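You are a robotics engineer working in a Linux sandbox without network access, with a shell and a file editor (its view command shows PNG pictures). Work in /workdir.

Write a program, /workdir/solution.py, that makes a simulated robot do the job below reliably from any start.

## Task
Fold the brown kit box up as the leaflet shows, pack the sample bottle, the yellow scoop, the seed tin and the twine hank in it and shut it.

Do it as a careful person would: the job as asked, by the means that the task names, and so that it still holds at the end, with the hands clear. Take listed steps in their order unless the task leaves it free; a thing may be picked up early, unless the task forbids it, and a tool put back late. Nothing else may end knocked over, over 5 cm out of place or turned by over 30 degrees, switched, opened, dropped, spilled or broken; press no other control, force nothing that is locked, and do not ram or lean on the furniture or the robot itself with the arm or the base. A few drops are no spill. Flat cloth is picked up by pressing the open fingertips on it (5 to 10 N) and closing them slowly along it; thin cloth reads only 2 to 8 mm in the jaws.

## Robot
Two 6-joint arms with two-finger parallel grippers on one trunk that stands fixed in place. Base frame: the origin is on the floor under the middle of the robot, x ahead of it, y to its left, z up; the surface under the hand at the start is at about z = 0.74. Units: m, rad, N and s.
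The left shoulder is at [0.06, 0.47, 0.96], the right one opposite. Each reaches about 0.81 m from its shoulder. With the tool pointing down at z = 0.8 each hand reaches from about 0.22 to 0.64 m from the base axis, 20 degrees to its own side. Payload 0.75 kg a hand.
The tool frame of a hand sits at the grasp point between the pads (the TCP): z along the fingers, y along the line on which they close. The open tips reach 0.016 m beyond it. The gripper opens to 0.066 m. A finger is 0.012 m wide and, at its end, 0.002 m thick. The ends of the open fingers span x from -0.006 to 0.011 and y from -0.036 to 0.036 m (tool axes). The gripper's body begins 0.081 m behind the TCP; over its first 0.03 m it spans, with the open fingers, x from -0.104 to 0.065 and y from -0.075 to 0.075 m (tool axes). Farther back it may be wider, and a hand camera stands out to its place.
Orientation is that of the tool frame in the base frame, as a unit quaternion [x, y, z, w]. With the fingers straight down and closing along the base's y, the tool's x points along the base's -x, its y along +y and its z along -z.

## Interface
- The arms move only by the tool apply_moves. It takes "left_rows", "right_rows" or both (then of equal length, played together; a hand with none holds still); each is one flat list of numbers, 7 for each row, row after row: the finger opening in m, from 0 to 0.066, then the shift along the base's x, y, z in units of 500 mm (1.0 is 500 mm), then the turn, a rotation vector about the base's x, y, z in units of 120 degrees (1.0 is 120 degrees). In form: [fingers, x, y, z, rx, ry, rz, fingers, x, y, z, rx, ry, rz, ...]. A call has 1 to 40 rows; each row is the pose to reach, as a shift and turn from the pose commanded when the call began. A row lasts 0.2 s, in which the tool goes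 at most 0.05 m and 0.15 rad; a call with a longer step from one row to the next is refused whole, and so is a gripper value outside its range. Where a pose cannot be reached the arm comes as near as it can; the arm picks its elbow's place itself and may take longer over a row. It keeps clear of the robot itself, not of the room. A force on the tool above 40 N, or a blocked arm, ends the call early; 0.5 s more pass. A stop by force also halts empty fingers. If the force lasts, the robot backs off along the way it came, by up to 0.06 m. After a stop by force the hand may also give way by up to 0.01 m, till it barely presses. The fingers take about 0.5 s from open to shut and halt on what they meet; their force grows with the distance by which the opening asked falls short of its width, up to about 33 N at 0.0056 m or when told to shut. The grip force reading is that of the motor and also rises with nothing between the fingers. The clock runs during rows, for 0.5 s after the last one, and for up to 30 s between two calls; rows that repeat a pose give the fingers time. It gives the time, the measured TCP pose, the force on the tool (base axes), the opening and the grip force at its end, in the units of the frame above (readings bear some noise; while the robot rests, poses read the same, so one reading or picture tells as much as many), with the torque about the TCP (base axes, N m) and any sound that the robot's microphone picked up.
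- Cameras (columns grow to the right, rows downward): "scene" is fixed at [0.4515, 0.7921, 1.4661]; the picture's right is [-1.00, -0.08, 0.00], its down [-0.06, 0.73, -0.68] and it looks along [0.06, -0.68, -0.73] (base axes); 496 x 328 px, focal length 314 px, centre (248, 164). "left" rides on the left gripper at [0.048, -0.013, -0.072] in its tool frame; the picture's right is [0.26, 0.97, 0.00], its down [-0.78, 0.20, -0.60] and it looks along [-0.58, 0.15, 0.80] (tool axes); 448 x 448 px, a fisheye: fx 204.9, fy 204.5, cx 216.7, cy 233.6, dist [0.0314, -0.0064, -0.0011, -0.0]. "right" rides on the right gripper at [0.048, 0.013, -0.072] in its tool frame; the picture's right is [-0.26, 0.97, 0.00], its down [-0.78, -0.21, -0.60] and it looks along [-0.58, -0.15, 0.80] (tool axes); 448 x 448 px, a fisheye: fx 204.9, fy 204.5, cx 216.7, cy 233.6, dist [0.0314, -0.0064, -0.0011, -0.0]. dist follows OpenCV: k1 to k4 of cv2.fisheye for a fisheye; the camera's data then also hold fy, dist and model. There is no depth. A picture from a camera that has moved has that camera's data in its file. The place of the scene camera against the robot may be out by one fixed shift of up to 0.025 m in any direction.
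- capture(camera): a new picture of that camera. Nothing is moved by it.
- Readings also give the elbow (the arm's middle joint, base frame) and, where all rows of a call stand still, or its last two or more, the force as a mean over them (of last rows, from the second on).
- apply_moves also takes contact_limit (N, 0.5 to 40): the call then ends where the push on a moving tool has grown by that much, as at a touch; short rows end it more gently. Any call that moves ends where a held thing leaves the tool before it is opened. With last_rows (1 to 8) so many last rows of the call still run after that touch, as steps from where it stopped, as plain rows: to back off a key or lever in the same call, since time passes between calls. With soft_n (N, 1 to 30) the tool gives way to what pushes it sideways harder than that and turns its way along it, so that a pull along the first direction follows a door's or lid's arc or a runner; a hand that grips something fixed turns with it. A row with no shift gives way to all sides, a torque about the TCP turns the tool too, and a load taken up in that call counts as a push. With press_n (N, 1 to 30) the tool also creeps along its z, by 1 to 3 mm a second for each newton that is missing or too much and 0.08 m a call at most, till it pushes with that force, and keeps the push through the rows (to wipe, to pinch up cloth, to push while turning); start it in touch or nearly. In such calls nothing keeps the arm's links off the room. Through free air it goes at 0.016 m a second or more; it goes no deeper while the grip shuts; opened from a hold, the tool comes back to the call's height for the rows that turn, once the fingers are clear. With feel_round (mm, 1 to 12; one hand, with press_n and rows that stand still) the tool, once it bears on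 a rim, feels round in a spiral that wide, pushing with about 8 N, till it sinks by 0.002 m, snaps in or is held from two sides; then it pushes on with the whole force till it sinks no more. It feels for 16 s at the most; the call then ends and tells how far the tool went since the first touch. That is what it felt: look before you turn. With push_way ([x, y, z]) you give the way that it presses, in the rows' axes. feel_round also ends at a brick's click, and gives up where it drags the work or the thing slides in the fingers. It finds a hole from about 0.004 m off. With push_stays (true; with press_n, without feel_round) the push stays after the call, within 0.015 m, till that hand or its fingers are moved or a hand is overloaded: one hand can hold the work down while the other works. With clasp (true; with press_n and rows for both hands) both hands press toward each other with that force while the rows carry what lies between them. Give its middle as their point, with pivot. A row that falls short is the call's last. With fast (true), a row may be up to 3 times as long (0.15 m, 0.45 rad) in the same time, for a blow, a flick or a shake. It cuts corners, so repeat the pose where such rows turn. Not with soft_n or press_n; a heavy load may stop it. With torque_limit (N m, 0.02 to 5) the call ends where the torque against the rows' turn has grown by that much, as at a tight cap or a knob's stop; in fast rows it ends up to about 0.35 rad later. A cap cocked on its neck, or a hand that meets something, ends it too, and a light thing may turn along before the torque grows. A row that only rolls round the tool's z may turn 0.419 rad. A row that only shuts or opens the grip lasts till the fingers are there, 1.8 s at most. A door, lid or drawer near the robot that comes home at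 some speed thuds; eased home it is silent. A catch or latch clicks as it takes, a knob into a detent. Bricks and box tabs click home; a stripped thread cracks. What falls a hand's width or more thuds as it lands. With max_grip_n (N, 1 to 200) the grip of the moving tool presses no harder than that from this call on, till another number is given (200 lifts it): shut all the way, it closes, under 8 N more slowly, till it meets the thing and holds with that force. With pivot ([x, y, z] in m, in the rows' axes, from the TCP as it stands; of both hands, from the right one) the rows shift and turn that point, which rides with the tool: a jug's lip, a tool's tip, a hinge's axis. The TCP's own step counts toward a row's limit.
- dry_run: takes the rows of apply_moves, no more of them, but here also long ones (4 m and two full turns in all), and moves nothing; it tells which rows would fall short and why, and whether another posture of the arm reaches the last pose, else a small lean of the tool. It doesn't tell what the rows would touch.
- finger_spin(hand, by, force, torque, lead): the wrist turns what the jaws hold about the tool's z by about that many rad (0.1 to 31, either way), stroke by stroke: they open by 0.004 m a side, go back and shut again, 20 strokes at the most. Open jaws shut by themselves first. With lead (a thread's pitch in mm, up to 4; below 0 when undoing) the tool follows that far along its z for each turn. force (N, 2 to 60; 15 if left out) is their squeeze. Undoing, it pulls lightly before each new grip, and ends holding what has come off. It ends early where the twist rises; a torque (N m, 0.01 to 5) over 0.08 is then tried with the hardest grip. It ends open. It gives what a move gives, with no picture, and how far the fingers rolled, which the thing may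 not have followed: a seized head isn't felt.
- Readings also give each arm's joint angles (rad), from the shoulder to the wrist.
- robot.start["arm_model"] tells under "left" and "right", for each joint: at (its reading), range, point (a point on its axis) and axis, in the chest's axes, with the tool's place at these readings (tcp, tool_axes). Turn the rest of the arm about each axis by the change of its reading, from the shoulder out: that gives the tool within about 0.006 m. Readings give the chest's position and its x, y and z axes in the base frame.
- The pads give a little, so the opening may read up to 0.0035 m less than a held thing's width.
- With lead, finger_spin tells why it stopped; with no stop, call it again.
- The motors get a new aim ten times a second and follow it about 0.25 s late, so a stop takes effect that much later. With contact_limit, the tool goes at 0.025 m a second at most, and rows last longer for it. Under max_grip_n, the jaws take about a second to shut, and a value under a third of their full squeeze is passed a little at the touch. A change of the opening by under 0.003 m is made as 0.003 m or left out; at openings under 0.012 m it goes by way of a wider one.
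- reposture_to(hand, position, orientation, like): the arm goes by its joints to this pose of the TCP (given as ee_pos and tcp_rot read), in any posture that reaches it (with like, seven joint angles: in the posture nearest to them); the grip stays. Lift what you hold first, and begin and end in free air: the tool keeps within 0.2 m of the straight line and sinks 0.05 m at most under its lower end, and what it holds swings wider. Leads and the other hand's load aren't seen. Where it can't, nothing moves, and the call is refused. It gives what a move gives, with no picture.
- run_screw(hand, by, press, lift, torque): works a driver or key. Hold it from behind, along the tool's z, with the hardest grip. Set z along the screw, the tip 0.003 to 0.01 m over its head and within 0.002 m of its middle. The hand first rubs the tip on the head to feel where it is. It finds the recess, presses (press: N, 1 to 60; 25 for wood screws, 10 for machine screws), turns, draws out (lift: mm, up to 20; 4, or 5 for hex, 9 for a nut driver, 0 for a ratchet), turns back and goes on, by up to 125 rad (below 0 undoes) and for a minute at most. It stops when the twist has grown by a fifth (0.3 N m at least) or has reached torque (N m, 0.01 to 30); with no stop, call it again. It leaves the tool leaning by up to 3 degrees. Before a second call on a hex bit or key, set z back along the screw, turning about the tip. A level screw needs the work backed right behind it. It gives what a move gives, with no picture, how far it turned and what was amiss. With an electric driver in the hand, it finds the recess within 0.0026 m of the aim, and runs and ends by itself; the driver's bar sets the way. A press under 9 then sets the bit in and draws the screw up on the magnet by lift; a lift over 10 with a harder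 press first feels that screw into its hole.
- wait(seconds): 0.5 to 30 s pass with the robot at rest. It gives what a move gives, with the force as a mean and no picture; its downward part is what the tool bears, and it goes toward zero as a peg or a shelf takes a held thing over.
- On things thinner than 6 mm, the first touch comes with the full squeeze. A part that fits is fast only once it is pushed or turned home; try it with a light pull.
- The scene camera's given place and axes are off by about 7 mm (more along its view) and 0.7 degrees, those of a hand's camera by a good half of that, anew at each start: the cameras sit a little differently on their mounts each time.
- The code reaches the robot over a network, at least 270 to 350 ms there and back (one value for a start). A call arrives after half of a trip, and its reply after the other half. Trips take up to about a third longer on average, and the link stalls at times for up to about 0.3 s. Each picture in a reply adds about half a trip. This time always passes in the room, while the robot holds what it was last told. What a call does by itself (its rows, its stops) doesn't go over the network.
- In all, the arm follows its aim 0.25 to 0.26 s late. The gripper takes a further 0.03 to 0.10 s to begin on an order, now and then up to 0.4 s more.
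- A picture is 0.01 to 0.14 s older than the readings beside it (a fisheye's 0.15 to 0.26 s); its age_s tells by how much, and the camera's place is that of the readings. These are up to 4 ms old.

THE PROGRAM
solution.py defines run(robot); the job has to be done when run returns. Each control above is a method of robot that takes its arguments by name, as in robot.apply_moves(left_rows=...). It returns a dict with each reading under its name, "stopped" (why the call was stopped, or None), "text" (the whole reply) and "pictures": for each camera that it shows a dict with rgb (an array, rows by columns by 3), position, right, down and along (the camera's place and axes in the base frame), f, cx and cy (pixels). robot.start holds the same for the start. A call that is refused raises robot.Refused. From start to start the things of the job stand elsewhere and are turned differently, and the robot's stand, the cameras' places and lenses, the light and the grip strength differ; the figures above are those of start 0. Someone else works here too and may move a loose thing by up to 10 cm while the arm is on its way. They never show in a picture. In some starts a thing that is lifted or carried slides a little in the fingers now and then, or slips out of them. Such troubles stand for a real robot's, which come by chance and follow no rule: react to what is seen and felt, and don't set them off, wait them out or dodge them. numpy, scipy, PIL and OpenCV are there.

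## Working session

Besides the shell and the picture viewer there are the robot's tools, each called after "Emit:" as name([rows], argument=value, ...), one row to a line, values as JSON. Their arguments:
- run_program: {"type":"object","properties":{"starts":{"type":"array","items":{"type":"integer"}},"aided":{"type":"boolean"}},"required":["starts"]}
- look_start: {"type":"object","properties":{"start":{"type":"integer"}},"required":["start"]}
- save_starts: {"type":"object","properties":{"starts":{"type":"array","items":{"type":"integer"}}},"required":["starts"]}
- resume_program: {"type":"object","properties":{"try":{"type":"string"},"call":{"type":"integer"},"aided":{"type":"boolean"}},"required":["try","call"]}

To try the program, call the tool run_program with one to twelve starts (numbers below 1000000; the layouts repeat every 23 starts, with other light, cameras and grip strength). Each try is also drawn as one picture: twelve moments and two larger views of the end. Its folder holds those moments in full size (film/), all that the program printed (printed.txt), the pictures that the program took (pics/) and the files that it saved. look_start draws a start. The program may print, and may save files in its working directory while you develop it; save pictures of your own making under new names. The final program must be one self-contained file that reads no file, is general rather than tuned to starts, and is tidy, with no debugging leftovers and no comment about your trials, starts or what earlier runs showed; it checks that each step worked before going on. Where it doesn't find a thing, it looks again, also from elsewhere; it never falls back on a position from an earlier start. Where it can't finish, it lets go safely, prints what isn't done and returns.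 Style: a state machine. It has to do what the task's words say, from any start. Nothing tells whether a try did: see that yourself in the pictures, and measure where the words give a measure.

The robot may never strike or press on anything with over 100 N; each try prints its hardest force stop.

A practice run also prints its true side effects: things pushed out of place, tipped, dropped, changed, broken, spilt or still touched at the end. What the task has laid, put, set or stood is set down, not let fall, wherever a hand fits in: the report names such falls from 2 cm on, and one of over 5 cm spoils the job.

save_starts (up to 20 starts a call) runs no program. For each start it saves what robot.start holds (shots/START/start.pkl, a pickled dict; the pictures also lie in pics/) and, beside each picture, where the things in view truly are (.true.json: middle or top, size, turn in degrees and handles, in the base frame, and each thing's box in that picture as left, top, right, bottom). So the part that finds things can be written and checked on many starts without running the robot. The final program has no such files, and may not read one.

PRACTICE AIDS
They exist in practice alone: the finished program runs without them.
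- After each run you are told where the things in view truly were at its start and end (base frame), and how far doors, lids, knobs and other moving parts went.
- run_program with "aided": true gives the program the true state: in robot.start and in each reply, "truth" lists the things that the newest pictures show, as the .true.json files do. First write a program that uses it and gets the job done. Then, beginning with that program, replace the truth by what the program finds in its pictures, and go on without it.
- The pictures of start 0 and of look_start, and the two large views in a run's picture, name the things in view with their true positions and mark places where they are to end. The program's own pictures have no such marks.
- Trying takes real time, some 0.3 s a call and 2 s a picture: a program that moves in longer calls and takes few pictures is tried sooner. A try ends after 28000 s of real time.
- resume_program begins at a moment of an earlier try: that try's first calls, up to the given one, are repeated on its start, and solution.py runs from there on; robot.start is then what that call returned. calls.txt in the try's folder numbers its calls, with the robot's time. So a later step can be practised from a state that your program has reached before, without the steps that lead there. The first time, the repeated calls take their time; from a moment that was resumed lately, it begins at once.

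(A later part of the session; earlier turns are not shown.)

```bash
cd /workdir && wc -l dev/lib4.py dev/trk.py dev/exp.py dev/f4.py dev/g1.py && cat dev/lib4.py
```

```text
  202 dev/lib4.py
  132 dev/trk.py
  136 dev/exp.py
  136 dev/f4.py
   39 dev/g1.py
  645 total
import math, pickle, re
import numpy as np
import cv2
from scipy.spatial.transform import Rotation as Rot
from scipy.optimize import least_squares
from scipy.ndimage import map_coordinates,gaussian_filter
np.set_printoptions(precision=4,suppress=True,linewidth=200)
rad=math.radians
def Rx(a): c,s=math.cos(a),math.sin(a);return np.array([[1,0,0],[0,c,-s],[0,s,c]])
def Ry(a): c,s=math.cos(a),math.sin(a);return np.array([[c,0,s],[0,1,0],[-s,0,c]])
def Rz(a): c,s=math.cos(a),math.sin(a);return np.array([[c,-s,0],[s,c,0],[0,0,1]])
def rv(R): return Rot.from_matrix(R).as_rotvec()
def mat(v): return Rot.from_rotvec(v).as_matrix()
DOWN=np.diag([-1.,1.,-1.])
SH={'left':np.array([0.06,0.47,0.96]),'right':np.array([0.06,-0.47,0.96])}
SG={'left':-1,'right':1}
LO=np.array([-3.054,-1.815,0.035,-3.054,-1.832,-3.054]);HI=np.array([3.054,1.2217,3.106,3.054,2.199,3.054])
def fk(h,q):
    s=SG[h];R1=Rz(s*q[0]);R2=R1@Ry(q[1]);R3=R2@Ry(q[2]);R=R3@Rz(s*q[3])@Ry(q[4])@Rz(s*q[5])
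    e=SH[h]+R2@[0.0596,0,0.3];w=e+R3@[0,0,0.3]
    return w+R@[0,0,0.1997],R
def ik(h,p,R,near=None):
    s=SG[h];w=np.asarray(p)-0.1997*R[:,2]-SH[h]
    a1=math.atan2(w[1],w[0]);r=math.hypot(w[0],w[1]);D=math.hypot(r,w[2]);L1=0.30586
    c=(L1*L1+D*D-0.09)/(2*L1*D)
    if abs(c)>1: return None
    u=math.atan2(r,w[2])-math.acos(c);psi=math.atan2(r-L1*math.sin(u),w[2]-L1*math.cos(u))
    M=(Rz(a1)@Ry(psi)).T@R
    q5=math.acos(max(-1,min(1,M[2,2])));a4=math.atan2(M[1,2],M[0,2]);a6=math.atan2(M[2,1],-M[2,0])
    q=np.array([s*a1,u-0.1961,psi-u+0.1961,s*a4,q5,s*a6])
    if near is not None:
        best=None
        for c in (q,q*[1,1,1,1,-1,1]+[0,0,0,math.pi,0,math.pi]):
            c=near+(c-near+math.pi)%(2*math.pi)-math.pi
            if best is None or abs(c-near).sum()<abs(best-near).sum(): best=c
        q=best
    return q
KJ=np.array([105,127,225,45,88,10.]);DEAD=np.array([2.8,18.6,7,2.7,3.7,3])/1000;FRIC=np.array([.25,2.32,1.6,.09,.32,.03])
def jac(h,q):
    s=SG[h];R2=Rz(s*q[0])@Ry(q[1]);R3=R2@Ry(q[2]);R4=R3@Rz(s*q[3]);Z=(R4@Ry(q[4]))[:,2]
    e=R2@[0.0596,0,0.3];w=e+R3[:,2]*0.3;p=w+Z*0.1997;ax=np.array([[0,0,s],R2[:,1],R2[:,1],s*R3[:,2],R4[:,1],s*Z])
    return np.r_[np.cross(ax,[p,p,p-e,p-w,p-w,p-w]).T,ax.T]
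def sag(h,q):
    a,b=math.sin(q[1]),math.sin(q[1]+q[2]);return -1.4*jac(h,q)[2]/KJ+[0,0.017*a+0.0133*b,0.004*b,0,0,0]
def bias(q):
    a,b=math.sin(q[1]),math.sin(q[1]+q[2]);return np.array([0,-.66*a-.55*b,-.29*b,0,0,0])
LOGF=open('out.txt','w') if __name__!='__main__' else None
DETF=open('det.txt','w') if __name__!='__main__' else None
def det(*a): print(*a,file=DETF,flush=True)
def log(*a):
    det(*a)
    print(*a,file=LOGF,flush=True)
class Stop(Exception): pass
class Arm:
    def __init__(s,h):
        s.h=h;s.mid=np.zeros(6);s.w=np.zeros(6);s.s=np.zeros(6);s.still=np.zeros(6);s.lost=True
        s.dp=np.zeros(3);s.D=np.eye(3);s.g=0.066
class Bot:
    def __init__(s,robot,state=None):
        s.r=robot;s.last=robot.start;s.log=[];s.texts=[];s.calls=[];s.T={};s.A={h:Arm(h) for h in SH}
        for h,a in s.A.items(): s.resync(h);a.g=s.last[h+'_gripper_width']
        s.upd(robot.start);s.trk=Tracker();s.seen={}
    def upd(s,r):
        for t in r.get('truth',[]) or []: s.T[t['name'].replace('brown kit box ','')]=t
    def qm(s,h):
        q=np.array(s.last[h+'_joint angles'])[[0,1,3,4,5,6]]
        return ik(h,s.last[h+'_ee_pos'],fk(h,q)[1],q)
    def meas(s,h):
        return np.array(s.last[h+'_ee_pos']),fk(h,np.array(s.last[h+'_joint angles'])[[0,1,3,4,5,6]])[1]
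    def true(s,h):
        a=s.A[h];p,R=s.meas(h);return p+a.dp,a.D@R
    def read(s,h): return np.array(s.last.get(h+'_mean force',s.last[h+'_contact_force']))
    def felt(s,h,sign=None):
        q=s.qm(h);return s.read(h)+(np.linalg.inv(jac(h,q).T)@(FRIC*(s.A[h].s if sign is None else sign)+bias(q)))[:3]
    def guess(s,h):
        q=s.qm(h);F=s.read(h);M=np.array(s.last[h+'_moment'])-np.cross(0.1997*fk(h,q)[1][:,2],F)
        return fk(h,q-sag(h,q)-(jac(h,q).T@np.r_[F,M]+bias(q))/KJ)
    def resync(s,h):
        a=s.A[h];q=s.qm(h);a.cmd=s.guess(h);a.q=q;a.pose=s.true(h);a.s=np.zeros(6);a.w=np.zeros(6);a.lost=True
    def repost(s,h,p,R):
        a=s.A[h];q=ik(h,p-a.dp,a.D.T@R);c=fk(h,q-sag(h,q))
        s.last=s.r.reposture_to(hand=h,position=[float(x) for x in c[0]],orientation=[float(x) for x in Rot.from_matrix(c[1]).as_quat()],like=[float(x) for x in np.insert(q,2,0)])
        a.cmd=c;a.q=q;a.pose=(np.array(p,float),R);a.s=np.zeros(6);a.mid[:]=0;a.lost=False
    def expand(s,h,wps,v,w):
        a=s.A[h];p,R=a.pose;g=a.g;out=[];W=a.w
        for wp in wps:
            p1=p if wp[0] is None else np.asarray(wp[0],float);R1=R if wp[1] is None else wp[1];g1=g if len(wp)<3 or wp[2] is None else wp[2]
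            d=rv(R1@R.T);n=max(1,math.ceil(np.linalg.norm(p1-p)/v-1e-6),math.ceil(np.linalg.norm(d)/w-1e-6),wp[3] if len(wp)>3 else 1)
            W1=wp[4] if len(wp)>4 else W if wp[0] is None else np.zeros(6)
            for i in range(1,n+1): out.append((p+(p1-p)*i/n,mat(d*i/n)@R,g+(g1-g)*i/n,W+(W1-W)*i/n))
            p,R,g,W=p1,R1,g1,W1
        return out
    def move(s,v=0.024,w=0.11,opts={},adapt=False,go_on=True,**hs):
        seq={h:s.expand(h,x,v,w) for h,x in hs.items()};n=max(len(x) for x in seq.values());aims={};plan={}
        for h,x in seq.items():
            x+=[x[-1]]*(n-len(x));a=s.A[h];q=a.q;plan[h]=[]
            for p,R,g,W in x:
                q=ik(h,p-a.dp,a.D.T@R,q)
                if q is None or (q>HI).any() or (q<LO).any() or abs(q[4])<0.2: raise RuntimeError(f'unreachable {h} {p} {q}')
                plan[h].append(q)
        for h,x in seq.items():
            a=s.A[h];aims[h]=[]
            for q,(p,R,g,W) in zip(plan[h],x):
                dq=q-a.q;a.still=np.where(abs(dq)<0.0005,a.still+1,0);a.s=np.clip(a.s+dq/0.002,-1,1)
                if np.linalg.norm(W[:3])>1: a.s=np.where(a.still>1,a.s*0.3,a.s)
                a.q=q;aims[h].append(fk(h,q-a.mid-sag(h,q)+DEAD*a.s+jac(h,q).T@W/KJ)+(g,))
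            a.pose=x[-1][:2];a.g=x[-1][2];a.w=x[-1][3]
        i=0;rows={h:[] for h in seq};prev={h:s.A[h].cmd for h in seq}
        for k in range(n):
            m=max(max(np.linalg.norm(aims[h][k][0]-prev[h][0])/0.048,np.linalg.norm(rv(aims[h][k][1]@prev[h][1].T))/0.145) for h in seq);m=max(1,math.ceil(m))
            for h in seq:
                p,R,g=aims[h][k];p0,R0=prev[h][:2];d=rv(R@R0.T)
                rows[h]+=[(p0+(p-p0)*j/m,mat(d*j/m)@R0,g) for j in range(1,m+1)];prev[h]=aims[h][k]
        n=len(next(iter(rows.values())))
        while i<n:
            k=min(n,i+40)
            for h,x in rows.items():
                for j in range(i,k):
                    if np.linalg.norm(rv(x[j][1]@s.A[h].cmd[1].T))>2.6: k=j;break
            arg={}
            for h,x in rows.items():
                p0,R0=s.A[h].cmd;r=[]
                for p,R,g in x[i:k]: r+=[min(0.066,max(0.,float(g)))]+list(map(float,(p-p0)/0.5))+list(map(float,rv(R@R0.T)/rad(120)))
                arg[h+'_rows']=r
            s.last=s.r.apply_moves(**arg,**opts)
            for h,x in rows.items(): s.A[h].cmd=x[k-1][:2]
            for l in s.last['text'].split('\n'):
                if not l.startswith(('clock','left_','right_','chest','left joints','right joints','stops so')): (det if 'held thing' in l else log)('  !',l[11:70] if l.startswith('stopped') else l[:150],k-i)
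            if s.last['stopped']:
                keep={h:(s.A[h].pose,s.A[h].q,s.A[h].w) for h in seq}
                for h in seq: s.resync(h)
                if not('held thing' in s.last['text'] and go_on): return False
                for h in seq: s.A[h].pose,s.A[h].q,s.A[h].w=keep[h]
                j=int(re.search(r'stopped in row (\d+)',s.last['text']).group(1));i=min(i+j,n-1)
                while max(max(np.linalg.norm(rows[h][i][0]-s.A[h].cmd[0])/0.048,np.linalg.norm(rv(rows[h][i][1]@s.A[h].cmd[1].T))/0.145) for h in seq)>1:
                    for h in seq: (p,R,g),(p0,R0)=rows[h][i],s.A[h].cmd;rows[h].insert(i,((p+p0)/2,mat(rv(R@R0.T)/2)@R0,g))
                    n+=1
                continue
            i=k
            for h in seq:
                a=s.A[h];p,R=s.guess(h);m=s.meas(h);off=np.linalg.norm(p-a.cmd[0])*1000,np.linalg.norm(rv(R@a.cmd[1].T))*1000
                s.texts.append((s.last['clock'],h,np.round(off),np.round([np.linalg.norm(m[0]-a.cmd[0])*1000,np.linalg.norm(rv(m[1]@a.cmd[1].T))*1000]),s.last['text']))
        for h in seq:
            a=s.A[h];e=s.qm(h)-a.q
            s.calls.append(dict(h=h,q=a.q.copy(),e=e,s=a.s.copy(),aim=a.q-a.mid+DEAD*a.s,adapt=adapt,F=s.last.get(h+'_mean force')))
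            if adapt: a.mid=0.5*a.mid+0.5*(a.mid+e)*(1 if a.lost else 0.7)
        return True
    def cap(s,c,tag=''):
        r=s.r.capture(camera=c);s.texts.append((r.get('clock'),c,None,None,r['text']));s.upd(r);pic=r['pictures'][c]
        s.log.append(dict(cam=c,tag=tag,pic=pic,truth=r.get('truth'),last={k:v for k,v in s.last.items() if k not in('pictures','truth','text')}))
        return pic
    def save(s): pickle.dump(s.log,open('log.pkl','wb'));pickle.dump(s.calls,open('calls.pkl','wb'));pickle.dump(s.texts,open('texts.pkl','wb'))
    def st(s,h,tag=''):
        p,R=s.true(h);c,C=s.A[h].pose
        log(tag,h[0],'z',p[2].round(4),'err',((p-c)*1000).round(1),np.degrees(rv(R@C.T)).round(1),'F',np.array(s.last.get(h+'_mean force',s.last[h+'_contact_force'])).round(0),'g',s.last[h+'_gripper_width'],s.last[h+'_grasp_force'])
    def angles(s):
        b=s.T['brown kit box']
        log('   box',b['centre'],b['yaw'],b['tilt'],{''.join(x[0] for x in n.split()):t['now'] for n,t in s.T.items() if 'now' in t and abs(t['now'])>0.5})
    def frame(s):
        c,R=s.trk.box();return c/1000,R
def project(pic,P,pose=None):
    C=np.array([pic['right'],pic['down'],pic['along']]);o=pic['position']
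    if pose is not None: o,C=pose[0],pose[1].T
    X=(np.asarray(P)-o)@C.T
    if 'dist' in pic:
        r=np.hypot(X[...,0],X[...,1]);th=np.arctan2(r,X[...,2]);k=pic['dist'];t2=th*th
        s=th*(1+t2*(k[0]+t2*(k[1]+t2*(k[2]+t2*k[3]))))/np.maximum(r,1e-9)
        return np.stack([pic['f']*X[...,0]*s+pic['cx'],pic['fy']*X[...,1]*s+pic['cy']],-1)
    return np.stack([pic['f']*X[...,0]/X[...,2]+pic['cx'],pic['f']*X[...,1]/X[...,2]+pic['cy']],-1)
FINGER=np.array([[[1.4,-59.8,16],[9.8,-33,16],[-0.4,-33,16],[-36.4,-46.1,16]],[[1.7,68.9,16],[9.8,33,16],[-0.4,33,16],[-32.1,53.8,16]]])/1000
def mountfit(B,h,pic):
    p,R=B.meas(h);o=R.T@(pic['position']-p);C=R.T@np.array([pic['right'],pic['down'],pic['along']]).T
    P=[];N=[];F=[];sg=np.array([1,-SG[h],1]);half=B.last[h+'_gripper_width']/2
    for f in (0,1):
        m=FINGER[f]*sg;m[:,1]-=np.sign(m[1,1])*(0.033-half);cen=m.mean(0)
        for a,b,ts in ((m[1],m[0],np.arange(1.5,12,1)),(m[1],m[2],np.arange(2,8.5,0.6)),(m[2],m[3],np.arange(2,14,1.2))):
            d=(b-a)/np.linalg.norm(b-a);n=np.array([d[1],-d[0],0]);n*=np.sign(n@(a-cen))
            for t in ts: P.append(a+d*t/1000);N.append(n);F.append(d)
    P=np.array(P);N=np.array(N);F=np.array(F);S=pic['rgb'].astype(float).sum(2);I=gaussian_filter(np.log(S+30),0.6);S=gaussian_filter(S,0.5)
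    pr=lambda X,d:project(pic,X,(o+d,C));u=pr(P,0);t=pr(P+F*5e-4,0)-u;n=np.c_[t[:,1],-t[:,0]];n/=np.linalg.norm(n,axis=1)[:,None];n*=np.sign((n*(pr(P+N*5e-4,0)-u)).sum(1))[:,None]
    g=lambda I,q:map_coordinates(I,[q[...,1],q[...,0]],order=1)
    a=np.arange(-9,9.1,1.0)/1000;ds=np.stack(np.meshgrid(a,a,a*1.6),-1).reshape(-1,3)@C.T;u=project(pic,P-ds[:,None],(o,C))
    sc=np.clip(g(I,u+2.5*n)-g(I,u-2.5*n),-.5,.7).mean(1)+np.clip(g(I,u+n)-g(I,u-n),-.5,.7).mean(1);d=ds[sc.argmax()]
    for i in range(3):
        s=np.arange(-3,3.01,.25);u=pr(P,d);w=np.maximum(np.gradient(g(S,u[:,None]+n[:,None]*s[:,None]),axis=1),0)**2+1e-9;E=u+n*((w*s).sum(1)/w.sum(1))[:,None]
        r=least_squares(lambda x:((pr(P,x/1000)-E)*n).sum(1),d*1000,loss='cauchy',f_scale=0.5);d=r.x/1000
    B.A[h].mount=d;det('mount',h,(d*1000).round(1),sc.max().round(2),np.median(abs(r.fun)).round(2))
class Crease:
    def __init__(s,c,Rb,at,out,cam):
        s.o=c+Rb@np.array([at[0],at[1],0])/1000;s.ex=Rb@np.array([out[0],out[1],0.]);s.xt=Rb@np.array([cam[0],cam[1],0.])
    def pose(s,x,z,tilt,g,gc=None,side=-1,N=0,n=1,T=0,on=None):
        t=rad(tilt);Z=s.ex*math.sin(t)-np.array([0,0,math.cos(t)]);u=s.ex*math.cos(t)+np.array([0,0,math.sin(t)])
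        R=np.array([s.xt,np.cross(Z,s.xt),Z]).T
        arm=(side*u*g/2+16*Z+4.7*s.xt)/1000;F=np.array([0,0,-N])-T*s.ex
        return s.o+(s.ex*x+np.array([0,0,z]))/1000-arm,R,(g if gc is None else gc)/1000,n,np.r_[F,np.cross(arm if on is None else arm+(on-side)*u*g/2000,F)]
    def tips(s,B,h):
        p,R=B.true(h);g=B.last[h+'_gripper_width'];out=[]
        for k in (1,-1):
            t=p+R@[0.0047,k*g/2,0.016]-s.o;out.append([round(float(t@s.ex*1000),1),round(float(t[2]*1000),1)])
        return sorted(out)
    def tilt(s,B,h):
        Z=B.true(h)[1][:,2];return math.degrees(math.atan2(Z@s.ex,-Z[2]))
```

```bash
cd /workdir && cat dev/trk.py && cat dev/exp.py
```

```text
# ---------------------------------------------------------------- the box: panels in mm, drawn flat
def both(pts): return pts+[(-x,y) for x,y in pts[::-1]]
PANELS={'base':(None,(0,0),(1,0),both([(101.5,-66.5),(101.5,66.5)])),
 'front':('base',(0,-66.5),(0,-1),both([(102.5,-109.5),(102.5,-66.5)])),
 'top':('front',(0,-109.5),(0,-1),both([(98.6,-116.5),(99,-109.5)])),
 'inner':('top',(0,-116.5),(0,-1),both([(96.5,-156),(98.6,-116.5)])),
 'back':('base',(0,66.5),(0,1),both([(102.5,66.5),(102.5,109.7)])),
 'lid':('back',(0,109.7),(0,1),both([(96.6,109.7),(96.6,232.5)])),
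 'flap':('lid',(0,232.5),(0,1),both([(90,232.5),(79.5,267.5)]))}
for _s,_n in ((1,'R'),(-1,'L')):
    for _name,_parent,_at,_out,_pts in (
        ('side','base',(101.5,0),(1,0),[(101.5,-63.3),(145,-63.3),(145,63.3),(101.5,63.3)]),
        ('fear','side'+_n,(123,-63.3),(0,-1),[(104.5,-117),(133,-117),(143,-98),(143,-63.3),(104.5,-63.3)]),
        ('bear','side'+_n,(123,63.3),(0,1),[(104.5,63.3),(143,63.3),(143,95),(133,112),(104.5,112)]),
        ('wing','lid',(96.6,170),(1,0),[(96.6,113),(103,116),(115,128),(130,155),(130,214),(96.6,226.5)])):
        PANELS[_name+_n]=(_parent,(_s*_at[0],_at[1]),(_s*_out[0],_out[1]),[(_s*x,y) for x,y in _pts][::_s])
NAMES=list(PANELS);IDX={n:i for i,n in enumerate(NAMES)};UP=np.array([0,0,1.]);HALF=1.5
def panel_frames(ang):
    out={'base':(np.eye(3),np.zeros(3))}
    for n in NAMES[1:]:
        parent,at,o,_=PANELS[n];R0,t0=out[parent];at=np.array([at[0],at[1],HALF]);R=mat(np.array([o[1],-o[0],0.])*rad(ang[IDX[n]]))
        out[n]=(R0@R,t0+R0@(at-R@at))
    return np.array([out[n][0] for n in NAMES]),np.array([out[n][1] for n in NAMES])
def _outline():
    planes=[];S=[]
    for k,n in enumerate(NAMES):
        pts=np.array(PANELS[n][3],float);pl=[(0,0,1,2*HALF),(0,0,-1,0)]
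        for a,b in zip(pts,np.roll(pts,-1,0)):
            l=np.linalg.norm(b-a);d=(b-a)/l;pl.append((d[1],-d[0],0,d[1]*a[0]-d[0]*a[1]))
            for t in np.linspace(0,l,max(2,round(l/4.5))*2+1)[1::2]:
                p=a+d*t
                if n=='inner' and p[1]<-155.9 and 36<abs(p[0])<76:
                    if not 42<abs(p[0])<70: continue
                    p=p+[0,-2.5]
                if 1.5<t<l-1.5: S+=[(k,*p,z,*d,0,0) for z in (0,2*HALF)]
        planes.append(np.array(pl,float))
    for s in (1,-1):
        S+=[(0,s*x,-59.35,HALF,1,0,0,1) for x in np.arange(40,72,3.5)]
        S+=[(0,s*x,-59.35,2*HALF,0,1,0,2) for x in (37.3,74)]
    return planes,np.array(S)
PLANES,SAMPLES=_outline()
def cast(fr,o,D):
    """First panel that each ray meets: distance, panel, outward normal of the face."""
    T=np.full(len(D),np.inf);K=np.full(len(D),-1);N=np.zeros((len(D),3))
    for k,pl in enumerate(PLANES):
        n=pl[:,:3]@fr[0][k].T;den=D@n.T;den[abs(den)<1e-9]=1e-9;t=(pl[:,3]+n@(fr[1][k]-o))/den
        enter=np.where(den<0,t,-np.inf);j=enter.argmax(1);t0=enter.max(1)
        hit=(t0<np.where(den>0,t,np.inf).min(1))&(t0>0)&(t0<T);T[hit]=t0[hit];K[hit]=k;N[hit]=n[j[hit]]
    return T,K,N
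def unit(v): return v/np.maximum(np.linalg.norm(v,axis=-1,keepdims=True),1e-12)
def sample(im,q,order=1,cval=0): return map_coordinates(im,[q[...,1],q[...,0]],order=order,cval=cval)
class View:
    """One picture of a hand's camera with the pose that the hand read."""
    def __init__(s,pic,p,R,mount):
        s.pic=pic;s.p=p;s.arm=np.array(pic['position'])-p+R@mount;s.C=np.array([pic['right'],pic['down'],pic['along']]).T
        im=pic['rgb'].astype(np.float32);I=im.sum(2);sm=cv2.GaussianBlur(im,(0,0),0.7)
        s.warm=np.log((sm[...,0]+25)/(sm[...,2]+25));s.lum=np.log(sm.sum(2)+60)
        dark=I<np.clip(0.45*np.percentile(I,75),130,230)
        s.hidden=cv2.dilate(cv2.morphologyEx(dark.astype(np.uint8),cv2.MORPH_OPEN,np.ones((8,8))),np.ones((6,6)))
NA=len(NAMES);BOX=slice(0,6);ANG=slice(6,6+NA);HAND={'left':slice(6+NA,12+NA),'right':slice(12+NA,18+NA)};NX=18+NA
class Tracker:
    """State (mm, degrees): box x y z, tilt x y, yaw; the creases; each hand's error of place and turn."""
    def __init__(s):
        s.x=np.zeros(NX);s.x[2]=740;s.P=np.diag(np.r_[np.array([15,15,.2,.1,.1,5]),np.full(NA,.3),[5,5,5,3,3,3]*2]**2)
    def box(s,x=None):
        x=s.x if x is None else x
        return x[:3].copy(),mat(np.radians([x[3],x[4],0]))@Rz(rad(x[5]))
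    def hand(s,h,x=None):
        e=(s.x if x is None else x)[HAND[h]];return e[:3]/1000,mat(np.radians(e[3:]))
    def angle(s,n): return s.x[6+IDX[n]]
    def set(s,i,v,sd):
        i=6+IDX[i] if isinstance(i,str) else i
        s.x[i]=v;s.P[i,:]=0;s.P[:,i]=0;s.P[i,i]=sd*sd
    def loosen(s,i,sd):
        i=np.arange(NX)[6+IDX[i] if isinstance(i,str) else i];s.P[i,i]+=np.square(sd)
    def camera(s,h,v,x):
        """The camera's place (mm) and axes in the box's frame."""
        c,Rb=s.box(x);dp,D=s.hand(h,x);return Rb.T@((v.p+dp+D@v.arm)*1000-c),Rb.T@D@v.C
    def points(s,x,S,fr=None):
        R,t=fr or panel_frames(x[ANG]);k=S[:,0].astype(int);return np.einsum('nij,nj->ni',R[k],S[:,1:4])+t[k]
    def edges(s,h,v,x):
        """Outline points in view: samples, pixels, pixel normals and kinds (0 against the table, 1 slot, 2 against card)."""
        fr=panel_frames(x[ANG]);cam=s.camera(h,v,x);S=SAMPLES;k=S[:,0].astype(int);P=s.points(x,S,fr)
        ray=P-cam[0];dist=np.linalg.norm(ray,axis=1);ray/=dist[:,None];along=np.einsum('nij,nj->ni',fr[0][k],S[:,4:7]);side=unit(np.cross(ray,along))
        hit=[cast(fr,cam[0],unit(ray*dist[:,None]+side*d)) for d in (-0.4,0.4)]
        flip=hit[0][0]>hit[1][0];near=np.minimum(hit[0][0],hit[1][0]);far=np.maximum(hit[0][0],hit[1][0]);side[flip]*=-1
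        own=np.where(flip,hit[1][1],hit[0][1])==k;seen=own&(abs(near-dist)<3)
        wide=cast(fr,cam[0],unit(ray*dist[:,None]+side*(1+dist[:,None]*0.022)))
        kind=np.full(len(S),-1);kind[seen&np.isinf(far)&np.isinf(wide[0])]=0
        kind[seen&np.isfinite(far)&(far>dist+7)]=2
        kind[S[:,7]>0]=np.where((near>dist-5)&(S[:,7]==1),1,-1)[S[:,7]>0]
        u=project(v.pic,P,cam);t=unit(project(v.pic,P+along*0.5,cam)-u);n=np.c_[t[:,1],-t[:,0]]
        n*=np.sign((n*(project(v.pic,P+side*0.5,cam)-u)).sum(1))[:,None]
        ok=(kind>=0)&(ray@cam[1][:,2]>0.4)&(abs((ray*along).sum(1))<0.97)&(sample(v.hidden,u,0,1)==0)
        return S[ok],u[ok],n[ok],kind[ok]
    def response(s,v,u,n,kind,reach):
        """How much each place along the normals looks like the edge sought, from 0 to 1."""
        off=np.arange(-reach-3,reach+3.01,0.5);t=np.c_[-n[:,1],n[:,0]];q=u[:,None]+n[:,None]*off[None,:,None]
        W,L=(sum(sample(im,q+t[:,None]*d) for d in (-1.5,0,1.5))/3 for im in (v.warm,v.lum));m=slice(6,-6)
        r=np.where((kind==0)[:,None],(W[:,4:-8]-W[:,8:-4])/0.12,np.where((kind==1)[:,None],(np.minimum(L[:,:-12],L[:,12:])-L[:,m])/0.25,abs(L[:,4:-8]-L[:,8:-4])/0.2))
        r=np.maximum(r,0);return off[m],np.where(sample(v.hidden,q[:,m],0,1)>0,0,r/(1+r))
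    def score(s,h,v,x,panels=None,reach=1.5):
        S,u,n,kind=s.edges(h,v,x)
        if panels: keep=np.isin(S[:,0],[IDX[p] for p in panels]);u,n,kind=u[keep],n[keep],kind[keep]
        if not len(u): return 0.,0
        return float(s.response(v,u,n,kind,reach)[1].max(1).mean()),len(u)
    def update(s,views,reaches=(14,9,6,4,2.5,2)):
        x0=s.x.copy();x=x0.copy();info=np.linalg.inv(s.P+1e-6*np.eye(NX))
        for reach in reaches:
            obs=[]
            for h,v in views:
                S,u,n,kind=s.edges(h,v,x)
                if len(u)<5: continue
                off,r=s.response(v,u,n,kind,reach);j=(r*(1-0.3*(off/reach)**2))[:,1:-1].argmax(1)+1;i=np.arange(len(j));best=r[i,j]
                frac=np.clip(0.5*(r[i,j-1]-r[i,j+1])/np.minimum(r[i,j-1]-2*best+r[i,j+1],-1e-9),-1,1);ok=best>0.2
                obs.append((h,v,S[ok],(u+n*(off[j]+0.5*frac)[:,None])[ok],n[ok],(np.choose(kind,[1,1,0.5])*np.minimum(1,best*2))[ok]))
            if not obs: return 0,9
            def res(x):
                fr=panel_frames(x[ANG]);return np.concatenate([((project(v.pic,s.points(x,S,fr),s.camera(h,v,x))-tg)*n).sum(1) for h,v,S,tg,n,w in obs])
            e=res(x);J=np.array([(res(x+d*0.01)-e)/0.01 for d in np.eye(NX)]).T;w0=np.concatenate([o[5] for o in obs]);step=np.zeros(NX)
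            for scale in (max(reach/2,.8),)*2+(max(reach/4,.6),)*3+(max(reach/7,.5),)*3:
                w=w0/(1+((e+J@step)/scale)**2)/max(scale,1)**2;H=info+J.T@(J*w[:,None])
                step=np.linalg.solve(H,info@(x0-x)-J.T@(w*e))
            x=x+step
        s.x=x;s.P=np.linalg.inv(H);e=abs(e+J@step)
        return int((e<1).sum()),float((e<1).sum()/sum(len(s.edges(h,v,x)[1]) for h,v in views))
TRUTH={'front':'front wall','top':'wall top','inner':'inner wall','back':'back wall','lid':'lid','flap':'lid flap'}
for _n,_w in (('R','right'),('L','left')): TRUTH.update({'side'+_n:_w+' side','fear'+_n:_w+' front ear','bear'+_n:_w+' back ear','wing'+_n:_w+' lid wing'})
def overlay(T,h,v,k=2):
    im=cv2.resize(v.pic['rgb'][...,::-1],None,fx=k,fy=k,interpolation=cv2.INTER_CUBIC);S,u,n,kind=T.edges(h,v,T.x)
    for a,b in zip(u,kind): cv2.circle(im,tuple(int(round(c)) for c in (a+.5)*k-.5),1,[(0,0,255),(255,255,0),(255,0,0)][b],-1)
    return im[::-1,::-1].copy()

HOLD=(None,None,None,2)
def grip(B,h): return round(B.last[h+'_gripper_width']*1000,1),B.last[h+'_grasp_force']
def short(n): return n[:2]+n[-1] if n[-1] in 'LR' else n[:3]
def look(B,h,tag='',aid=True):
    pic=B.cap(h,str(tag));a=B.A[h];T=B.trk;p,R=B.meas(h)
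    if not hasattr(a,'mount'): mountfit(B,h,pic)
    if h in B.seen:
        p0,R0=B.seen[h];d=np.linalg.norm(p-p0)/0.05+np.linalg.norm(rv(R@R0.T))/0.3;T.loosen(HAND[h],np.array([1,1,1,.5,.5,.5])*min(0.5+d,3))
    B.seen[h]=(p,R);b=B.T['brown kit box'];t=1+b['tilt']
    for i,v,sd in ((0,b['centre'][0]*1000,1),(1,b['centre'][1]*1000,1),(5,b['yaw'],.5)): T.set(i,v,sd)
    T.set(2,b['centre'][2]*1000-1.5 if b['centre'][2]>0.7425 else 740,.2 if b['centre'][2]<0.7425 else 1);T.set(3,0,b['tilt']+.1);T.set(4,0,b['tilt']+.1)
    for n,w in TRUTH.items():
        if w in B.T: T.set(n,B.T[w]['now'],.5)
    v=View(pic,p,R,a.mount);q=T.update([(h,v)]);B.log[-1].update(x=T.x.copy(),mount=a.mount,pR=(p,R))
    old=(a.dp,a.D);a.dp,a.D=T.hand(h);a.pose=(a.pose[0]+a.dp-old[0],a.D@old[1].T@a.pose[1])
    return q
def state(B):
    b=B.T['brown kit box']
    return f"box {int(b['centre'][0]*1000)},{int(b['centre'][1]*1000)},{int(b['centre'][2]*1000)-741} {int(b['yaw'])} t{b['tilt']} "+' '.join(f"{short(n)}={B.T[w]['now']}" for n,w in TRUTH.items() if w in B.T and abs(B.T[w]['now'])>0.9 and (B.T[w]['now']!=B.said.get(n) or 0)) + (B.said.update({n:B.T[w]['now'] for n,w in TRUTH.items() if w in B.T}) or '')
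def rep(B,h,K,tag,cal=False):
    if cal: q=look(B,h,tag)
    else: B.cap(h,str(tag))
    (det if tag in('top','drag') else log)(tag,K.tips(B,h) if K else '',force(B,h,K),'g',*grip(B,h),state(B),(q[0],round(q[1],2)) if cal else '')
def crease(B,at,out,cam):
    return Crease(*B.frame(),at,out,cam)
def run(robot):
    B=Bot(robot);B.said={}
    try: job(B)
    except Exception:
        import traceback;log(traceback.format_exc()[-500:])
    B.save()
def straddle(K,L,a,th,beta,sq=0,N=0,n=1,side=-1):
    t,b=rad(th),rad(beta);e=(L-a)*math.sin(b)-3*math.cos(b);g=(L-a)*math.cos(b)+3*math.sin(b)-0.05*e
    x,z=a*math.cos(t)-1.5*math.sin(t),1.5+a*math.sin(t)+1.5*math.cos(t)
    if side>0: return K.pose(x+g*math.cos(t-b),z+g*math.sin(t-b),th-beta,g-sq,side=1,n=n)
    return K.pose(x,z,th-beta,g,g-sq,N=N,n=n)

FLAPS={'sideR':((101.5,0),(1,0),43.5),'sideL':((-101.5,0),(-1,0),43.5),'inner':((0,-109.5),(0,-1),46.5),'flap':((0,232.5),(0,1),35),'wingR':((96.6,185),(1,0),33.4),'wingL':((-96.6,185),(-1,0),33.4)}
def angle(B,n): return B.T[TRUTH[n]]['now']+(B.T[TRUTH['top']]['now'] if n=='inner' else 0)
def pick_cam(B,h,at,out,poses):
    best=None
    for s in (1,-1):
        cam=(-out[1]*s,out[0]*s);K=crease(B,at,out,cam);q=B.A[h].q;cost=0
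        for a in poses:
            q1=ik(h,*K.pose(*a)[:2])
            if q1 is None or (q1>HI-.08).any() or (q1<LO+.08).any() or q1[4]<0.3: cost=1e9;break
            cost+=abs(q1-q).max()+0.5*abs(q1[5]);q=q1
        if best is None or cost<best[0]: best=(cost,cam)
    return best[1] if best[0]<1e8 else None
def travel(B,h,p,R,g):
    a=B.A[h];z=max(p[2],a.pose[0][2],0.825)
    if a.lost: B.move(**{h:[(np.r_[a.pose[0][:2],z],None)]});B.repost(h,np.r_[p[:2],z],R)
    q0=ik(h,np.r_[a.pose[0][:2],z]-a.dp,a.D.T@a.pose[1],a.q);q1=ik(h,np.r_[p[:2],z]-a.dp,a.D.T@R)
    n=max(1,int(abs(q1-q0).max()/0.3));way=[(np.r_[a.pose[0][:2],z],None)]
    for i in range(1,n+1):
        P,Q=fk(h,q0+(q1-q0)*i/n);way.append((np.r_[(P+a.dp)[:2],z],a.D@Q,g))
    B.move(v=0.045,w=0.14,adapt=True,**{h:way+[(p,R,g),HOLD]})
def bite(L,d,th,e):
    x=L*math.cos(rad(th))+d+1.5*math.sin(rad(th));y=L*math.sin(rad(th))-1.5-1.5*math.cos(rad(th));r=math.hypot(x,y)
    return math.degrees(math.atan2(y,x)-math.asin(e/r)),math.sqrt(r*r-e*e)
def force(B,h,K=None):
    F=B.felt(h)
    if K: F=[F@K.ex,F@K.xt,F[2]]
    return f'{np.linalg.norm(B.read(h)):.0f}:'+','.join(f'{x:.0f}' for x in F)
def lever(B,h,name,cam,N=14,top=54):
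    at,out,L=FLAPS[name];K=crease(B,at,out,cam)
    travel(B,h,*K.pose(L+3,20,-2,66,side=1)[:3]);look(B,h,'hover');K=crease(B,at,out,cam);th0=angle(B,name)
    if th0>19: return th0
    xe=L*math.cos(rad(th0))+1.5*math.sin(rad(th0));d=66-xe-2.5;t=-2.0;e=max(0,L*math.sin(rad(th0))-0.7)
    B.move(v=0.008,**{h:[K.pose(-d,10,t,66),K.pose(-d,3,t,66),K.pose(-d,3,t,66,N=N,T=1,n=3),HOLD]});t0=K.tilt(B,h)
    look(B,h,'down');K=crease(B,at,out,cam);tp=K.tips(B,h);t1=K.tilt(B,h);K.o=K.o+[0,0,(tp[0][1]-3)/1000]
    r=K.o[:2]-SH[h][:2];psi=math.degrees(math.acos(unit(r)@K.ex[:2]));d=-tp[0][0];g=66-max(0,tp[1][0]-xe-2.5);ps=[]
    for i in range(4):
        g-=5.3 if i==0 else 3.1
        B.move(**{h:[K.pose(-d,3,t,B.A[h].g*1000,N=N,T=2,n=2),K.pose(-d,3,t,d+xe,g,N=N,T=2),HOLD]});w,f=grip(B,h);ps.append((w,f,round(K.tilt(B,h),1)));d=min(d,w-xe+1)
        if f>6: break
        t+=0.5
    out=[];off=t+2.6-0.6;th=th0
    if f>4:
        for stop in (th0+15,top):
            way=[]
            while th<stop:
                th+=2.5 if stop<top else 4;t,gc=bite(L,d,th,e)
                if gc-g<(3.4 if th<th0+4 else 4.4): g-=3.1;d-=0.3
                way.append(K.pose(-d,3,t+off,gc,g,N=N,T=min(7,2+(th-th0))))
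            ok=B.move(**{h:way+[HOLD]});B.cap(h);out.append((round(angle(B,name)),grip(B,h)[1],force(B,h)))
            if grip(B,h)[1]<2 or not ok: break
    t=K.tilt(B,h);w=grip(B,h)[0]
    B.move(**{h:[K.pose(-d,3,t,w,w+3,N=3,n=2),K.pose(-d,5,t,min(w+8,66),n=2),K.pose(-d,20,max(t-10,0),66,n=2),K.pose(-d,45,0,66),HOLD]});look(B,h,'free')
    log(f'{name} psi{psi:.0f} r{np.linalg.norm(r):.2f} from {th0:.1f} t {t0:.1f}/{t1:.1f}',tp,ps,out,'->',round(angle(B,name),1));return angle(B,name)
def W(B,p): c,Rb=B.frame();return c+Rb@np.array(p,float)/1000
def drag(B,h,at,to):
  for i in range(2):
    c,Rb=B.frame();d=np.r_[np.array(to)-c[:2],0]
    if np.linalg.norm(d)<0.014: return
    cam=pick_cam(B,h,at,(1,0),[(0,3,0,40)]);K=crease(B,at,(1,0),cam)
    travel(B,h,*K.pose(0,15,0,40,side=0)[:3]);a=[K.pose(0,3,0,40,side=0),K.pose(0,3,0,40,side=0,N=6,n=2)];K.o=K.o+d+unit(d)*0.008
    B.move(v=0.016,**{h:a+[K.pose(0,3,0,40,side=0,N=6),HOLD]});det('   lag',K.tips(B,h));K.o=K.o-unit(d)*0.008
    B.move(**{h:[K.pose(0,3,0,40,side=0,n=2),K.pose(0,60,0,66,side=0),HOLD]});rep(B,h,None,'drag',1)
def twist(B,h,name,cam,tilt=54,N=2):
    at,out,L=FLAPS[name];K=crease(B,at,out,cam);th=angle(B,name);t0=max(th-48,-25);be=th-t0;xe=L*math.cos(rad(th))+1
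    a=L-27
    while 1.5+a*math.sin(rad(th))+1.5+((L-a)*math.cos(rad(be))+2)*math.sin(rad(t0))<2.5: a+=0.5
    travel(B,h,*K.pose(xe+5,L*math.sin(rad(th))+8,t0,40,side=1)[:3]);look(B,h,'above');K=crease(B,at,out,cam);a2=max(a,L-23)
    way=[K.pose(xe+3,4,t0,40,side=1),straddle(K,L,a,th,be,-12,side=1),straddle(K,L,a,th,be,n=2)]+[straddle(K,L,a+1,th+k,be) for k in (10,20,30)]
    B.move(v=0.009,**{h:way+[HOLD]});rep(B,h,K,'   in')
    way=[straddle(K,L,a2,t+b,b,sq,N=N) for t,b,sq in ((t0+35,58,1),(t0+39,66,2),(t0+43,74,3),(t0+49,82,4),(36,88,6),(tilt,90,8))]
    B.move(w=0.09,**{h:way+[HOLD]});rep(B,h,K,'   twist')
    B.move(w=0.12,**{h:[straddle(K,L,a2,t+90,90,8,N=1) for t in (40,25,10)]+[K.pose(0,a2+2,0,20,side=0,n=2),K.pose(0,70,0,40,side=0),HOLD]});rep(B,h,None,'   free',1)
def two(B,I,O,sign,N=0,gc=None,n=1):
    """Tips at I and O (box mm)."""
    I,O=W(B,I),W(B,O);g=np.linalg.norm(O-I);y=(O-I)/g;Z=unit(-UP+y*y[2]);y=y*sign;R=np.array([np.cross(y,Z),y,Z]).T
    p=(I+O)/2-R@[0.0047,0,0.016];F=np.array([0,0,-N])
    return p,R,g if gc is None else gc/1000,n,np.r_[F,np.cross(I-p,F)]
def ear(B,h,sx,sy,N=10):
    P=np.array([24,29.]);loc=lambda q,z:(sx*(101.5-q[0]),sy*(63.3-q[1]),z)
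    path=[(-21,-14),(-9,-20),(6,-22),(20,-14),(28,-2),(31,12),(29.5,22.5)];best=None
    for sign in (1,-1):
        qs=[ik(h,*two(B,loc(P,3),loc(q,6),sign)[:2]) for q in path]
        if any(q is None for q in qs): continue
        cost=max(abs(q[5]) for q in qs)+10*max(abs(a-b).max()>2 for a,b in zip(qs,qs[1:]))
        if best is None or cost<best[0]: best=(cost,sign)
    sign=best[1];pose=lambda q,z,up=0,**k:two(B,loc(P,3+up),loc(q,z+up),sign,**k)
    travel(B,h,*pose(path[0],7,52)[:3]);rep(B,h,None,'ear',1)
    zs=[3+np.linalg.norm(P-q)*0.07 for q in path]
    B.move(v=0.012,**{h:[pose(path[0],7,52),pose(path[0],7),pose(path[0],7,N=N,n=2)]+[pose(q,z,N=N,n=2) for q,z in zip(path[1:5],zs[1:])]+[HOLD]});rep(B,h,None,'   90')
    B.move(**{h:[pose(q,z,N=N,n=2) for q,z in zip(path[5:],zs[5:])]+[pose(path[-1],zs[-1],N=N,gc=2,n=2),HOLD]});rep(B,h,None,'   in')
    B.move(**{h:[pose(path[5],zs[5],N=N,n=2),pose(path[4],zs[4],N=N,n=2),pose(path[3],zs[3],N=4,n=2),pose(path[3],zs[3],3,n=2),pose(path[3],zs[3],60),HOLD]});rep(B,h,None,'   free',1)
def raise_flap(B,h,name,**k):
    at,out,L=FLAPS[name];cam=pick_cam(B,h,at,out,[(-20,30,0,66),(-20,3,45,60),(15,10,-20,20),(-15,15,54,5)])
    for i in range(4):
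        if lever(B,h,name,cam)>19: break
    twist(B,h,name,cam,**k)
def wake(B,h='left'):
    B.cap('scene');B.repost('right',np.array([0.35,-0.3,0.95]),DOWN);B.repost(h,np.array([0.42,0.25,0.93]),DOWN);rep(B,h,None,'top',1)
```

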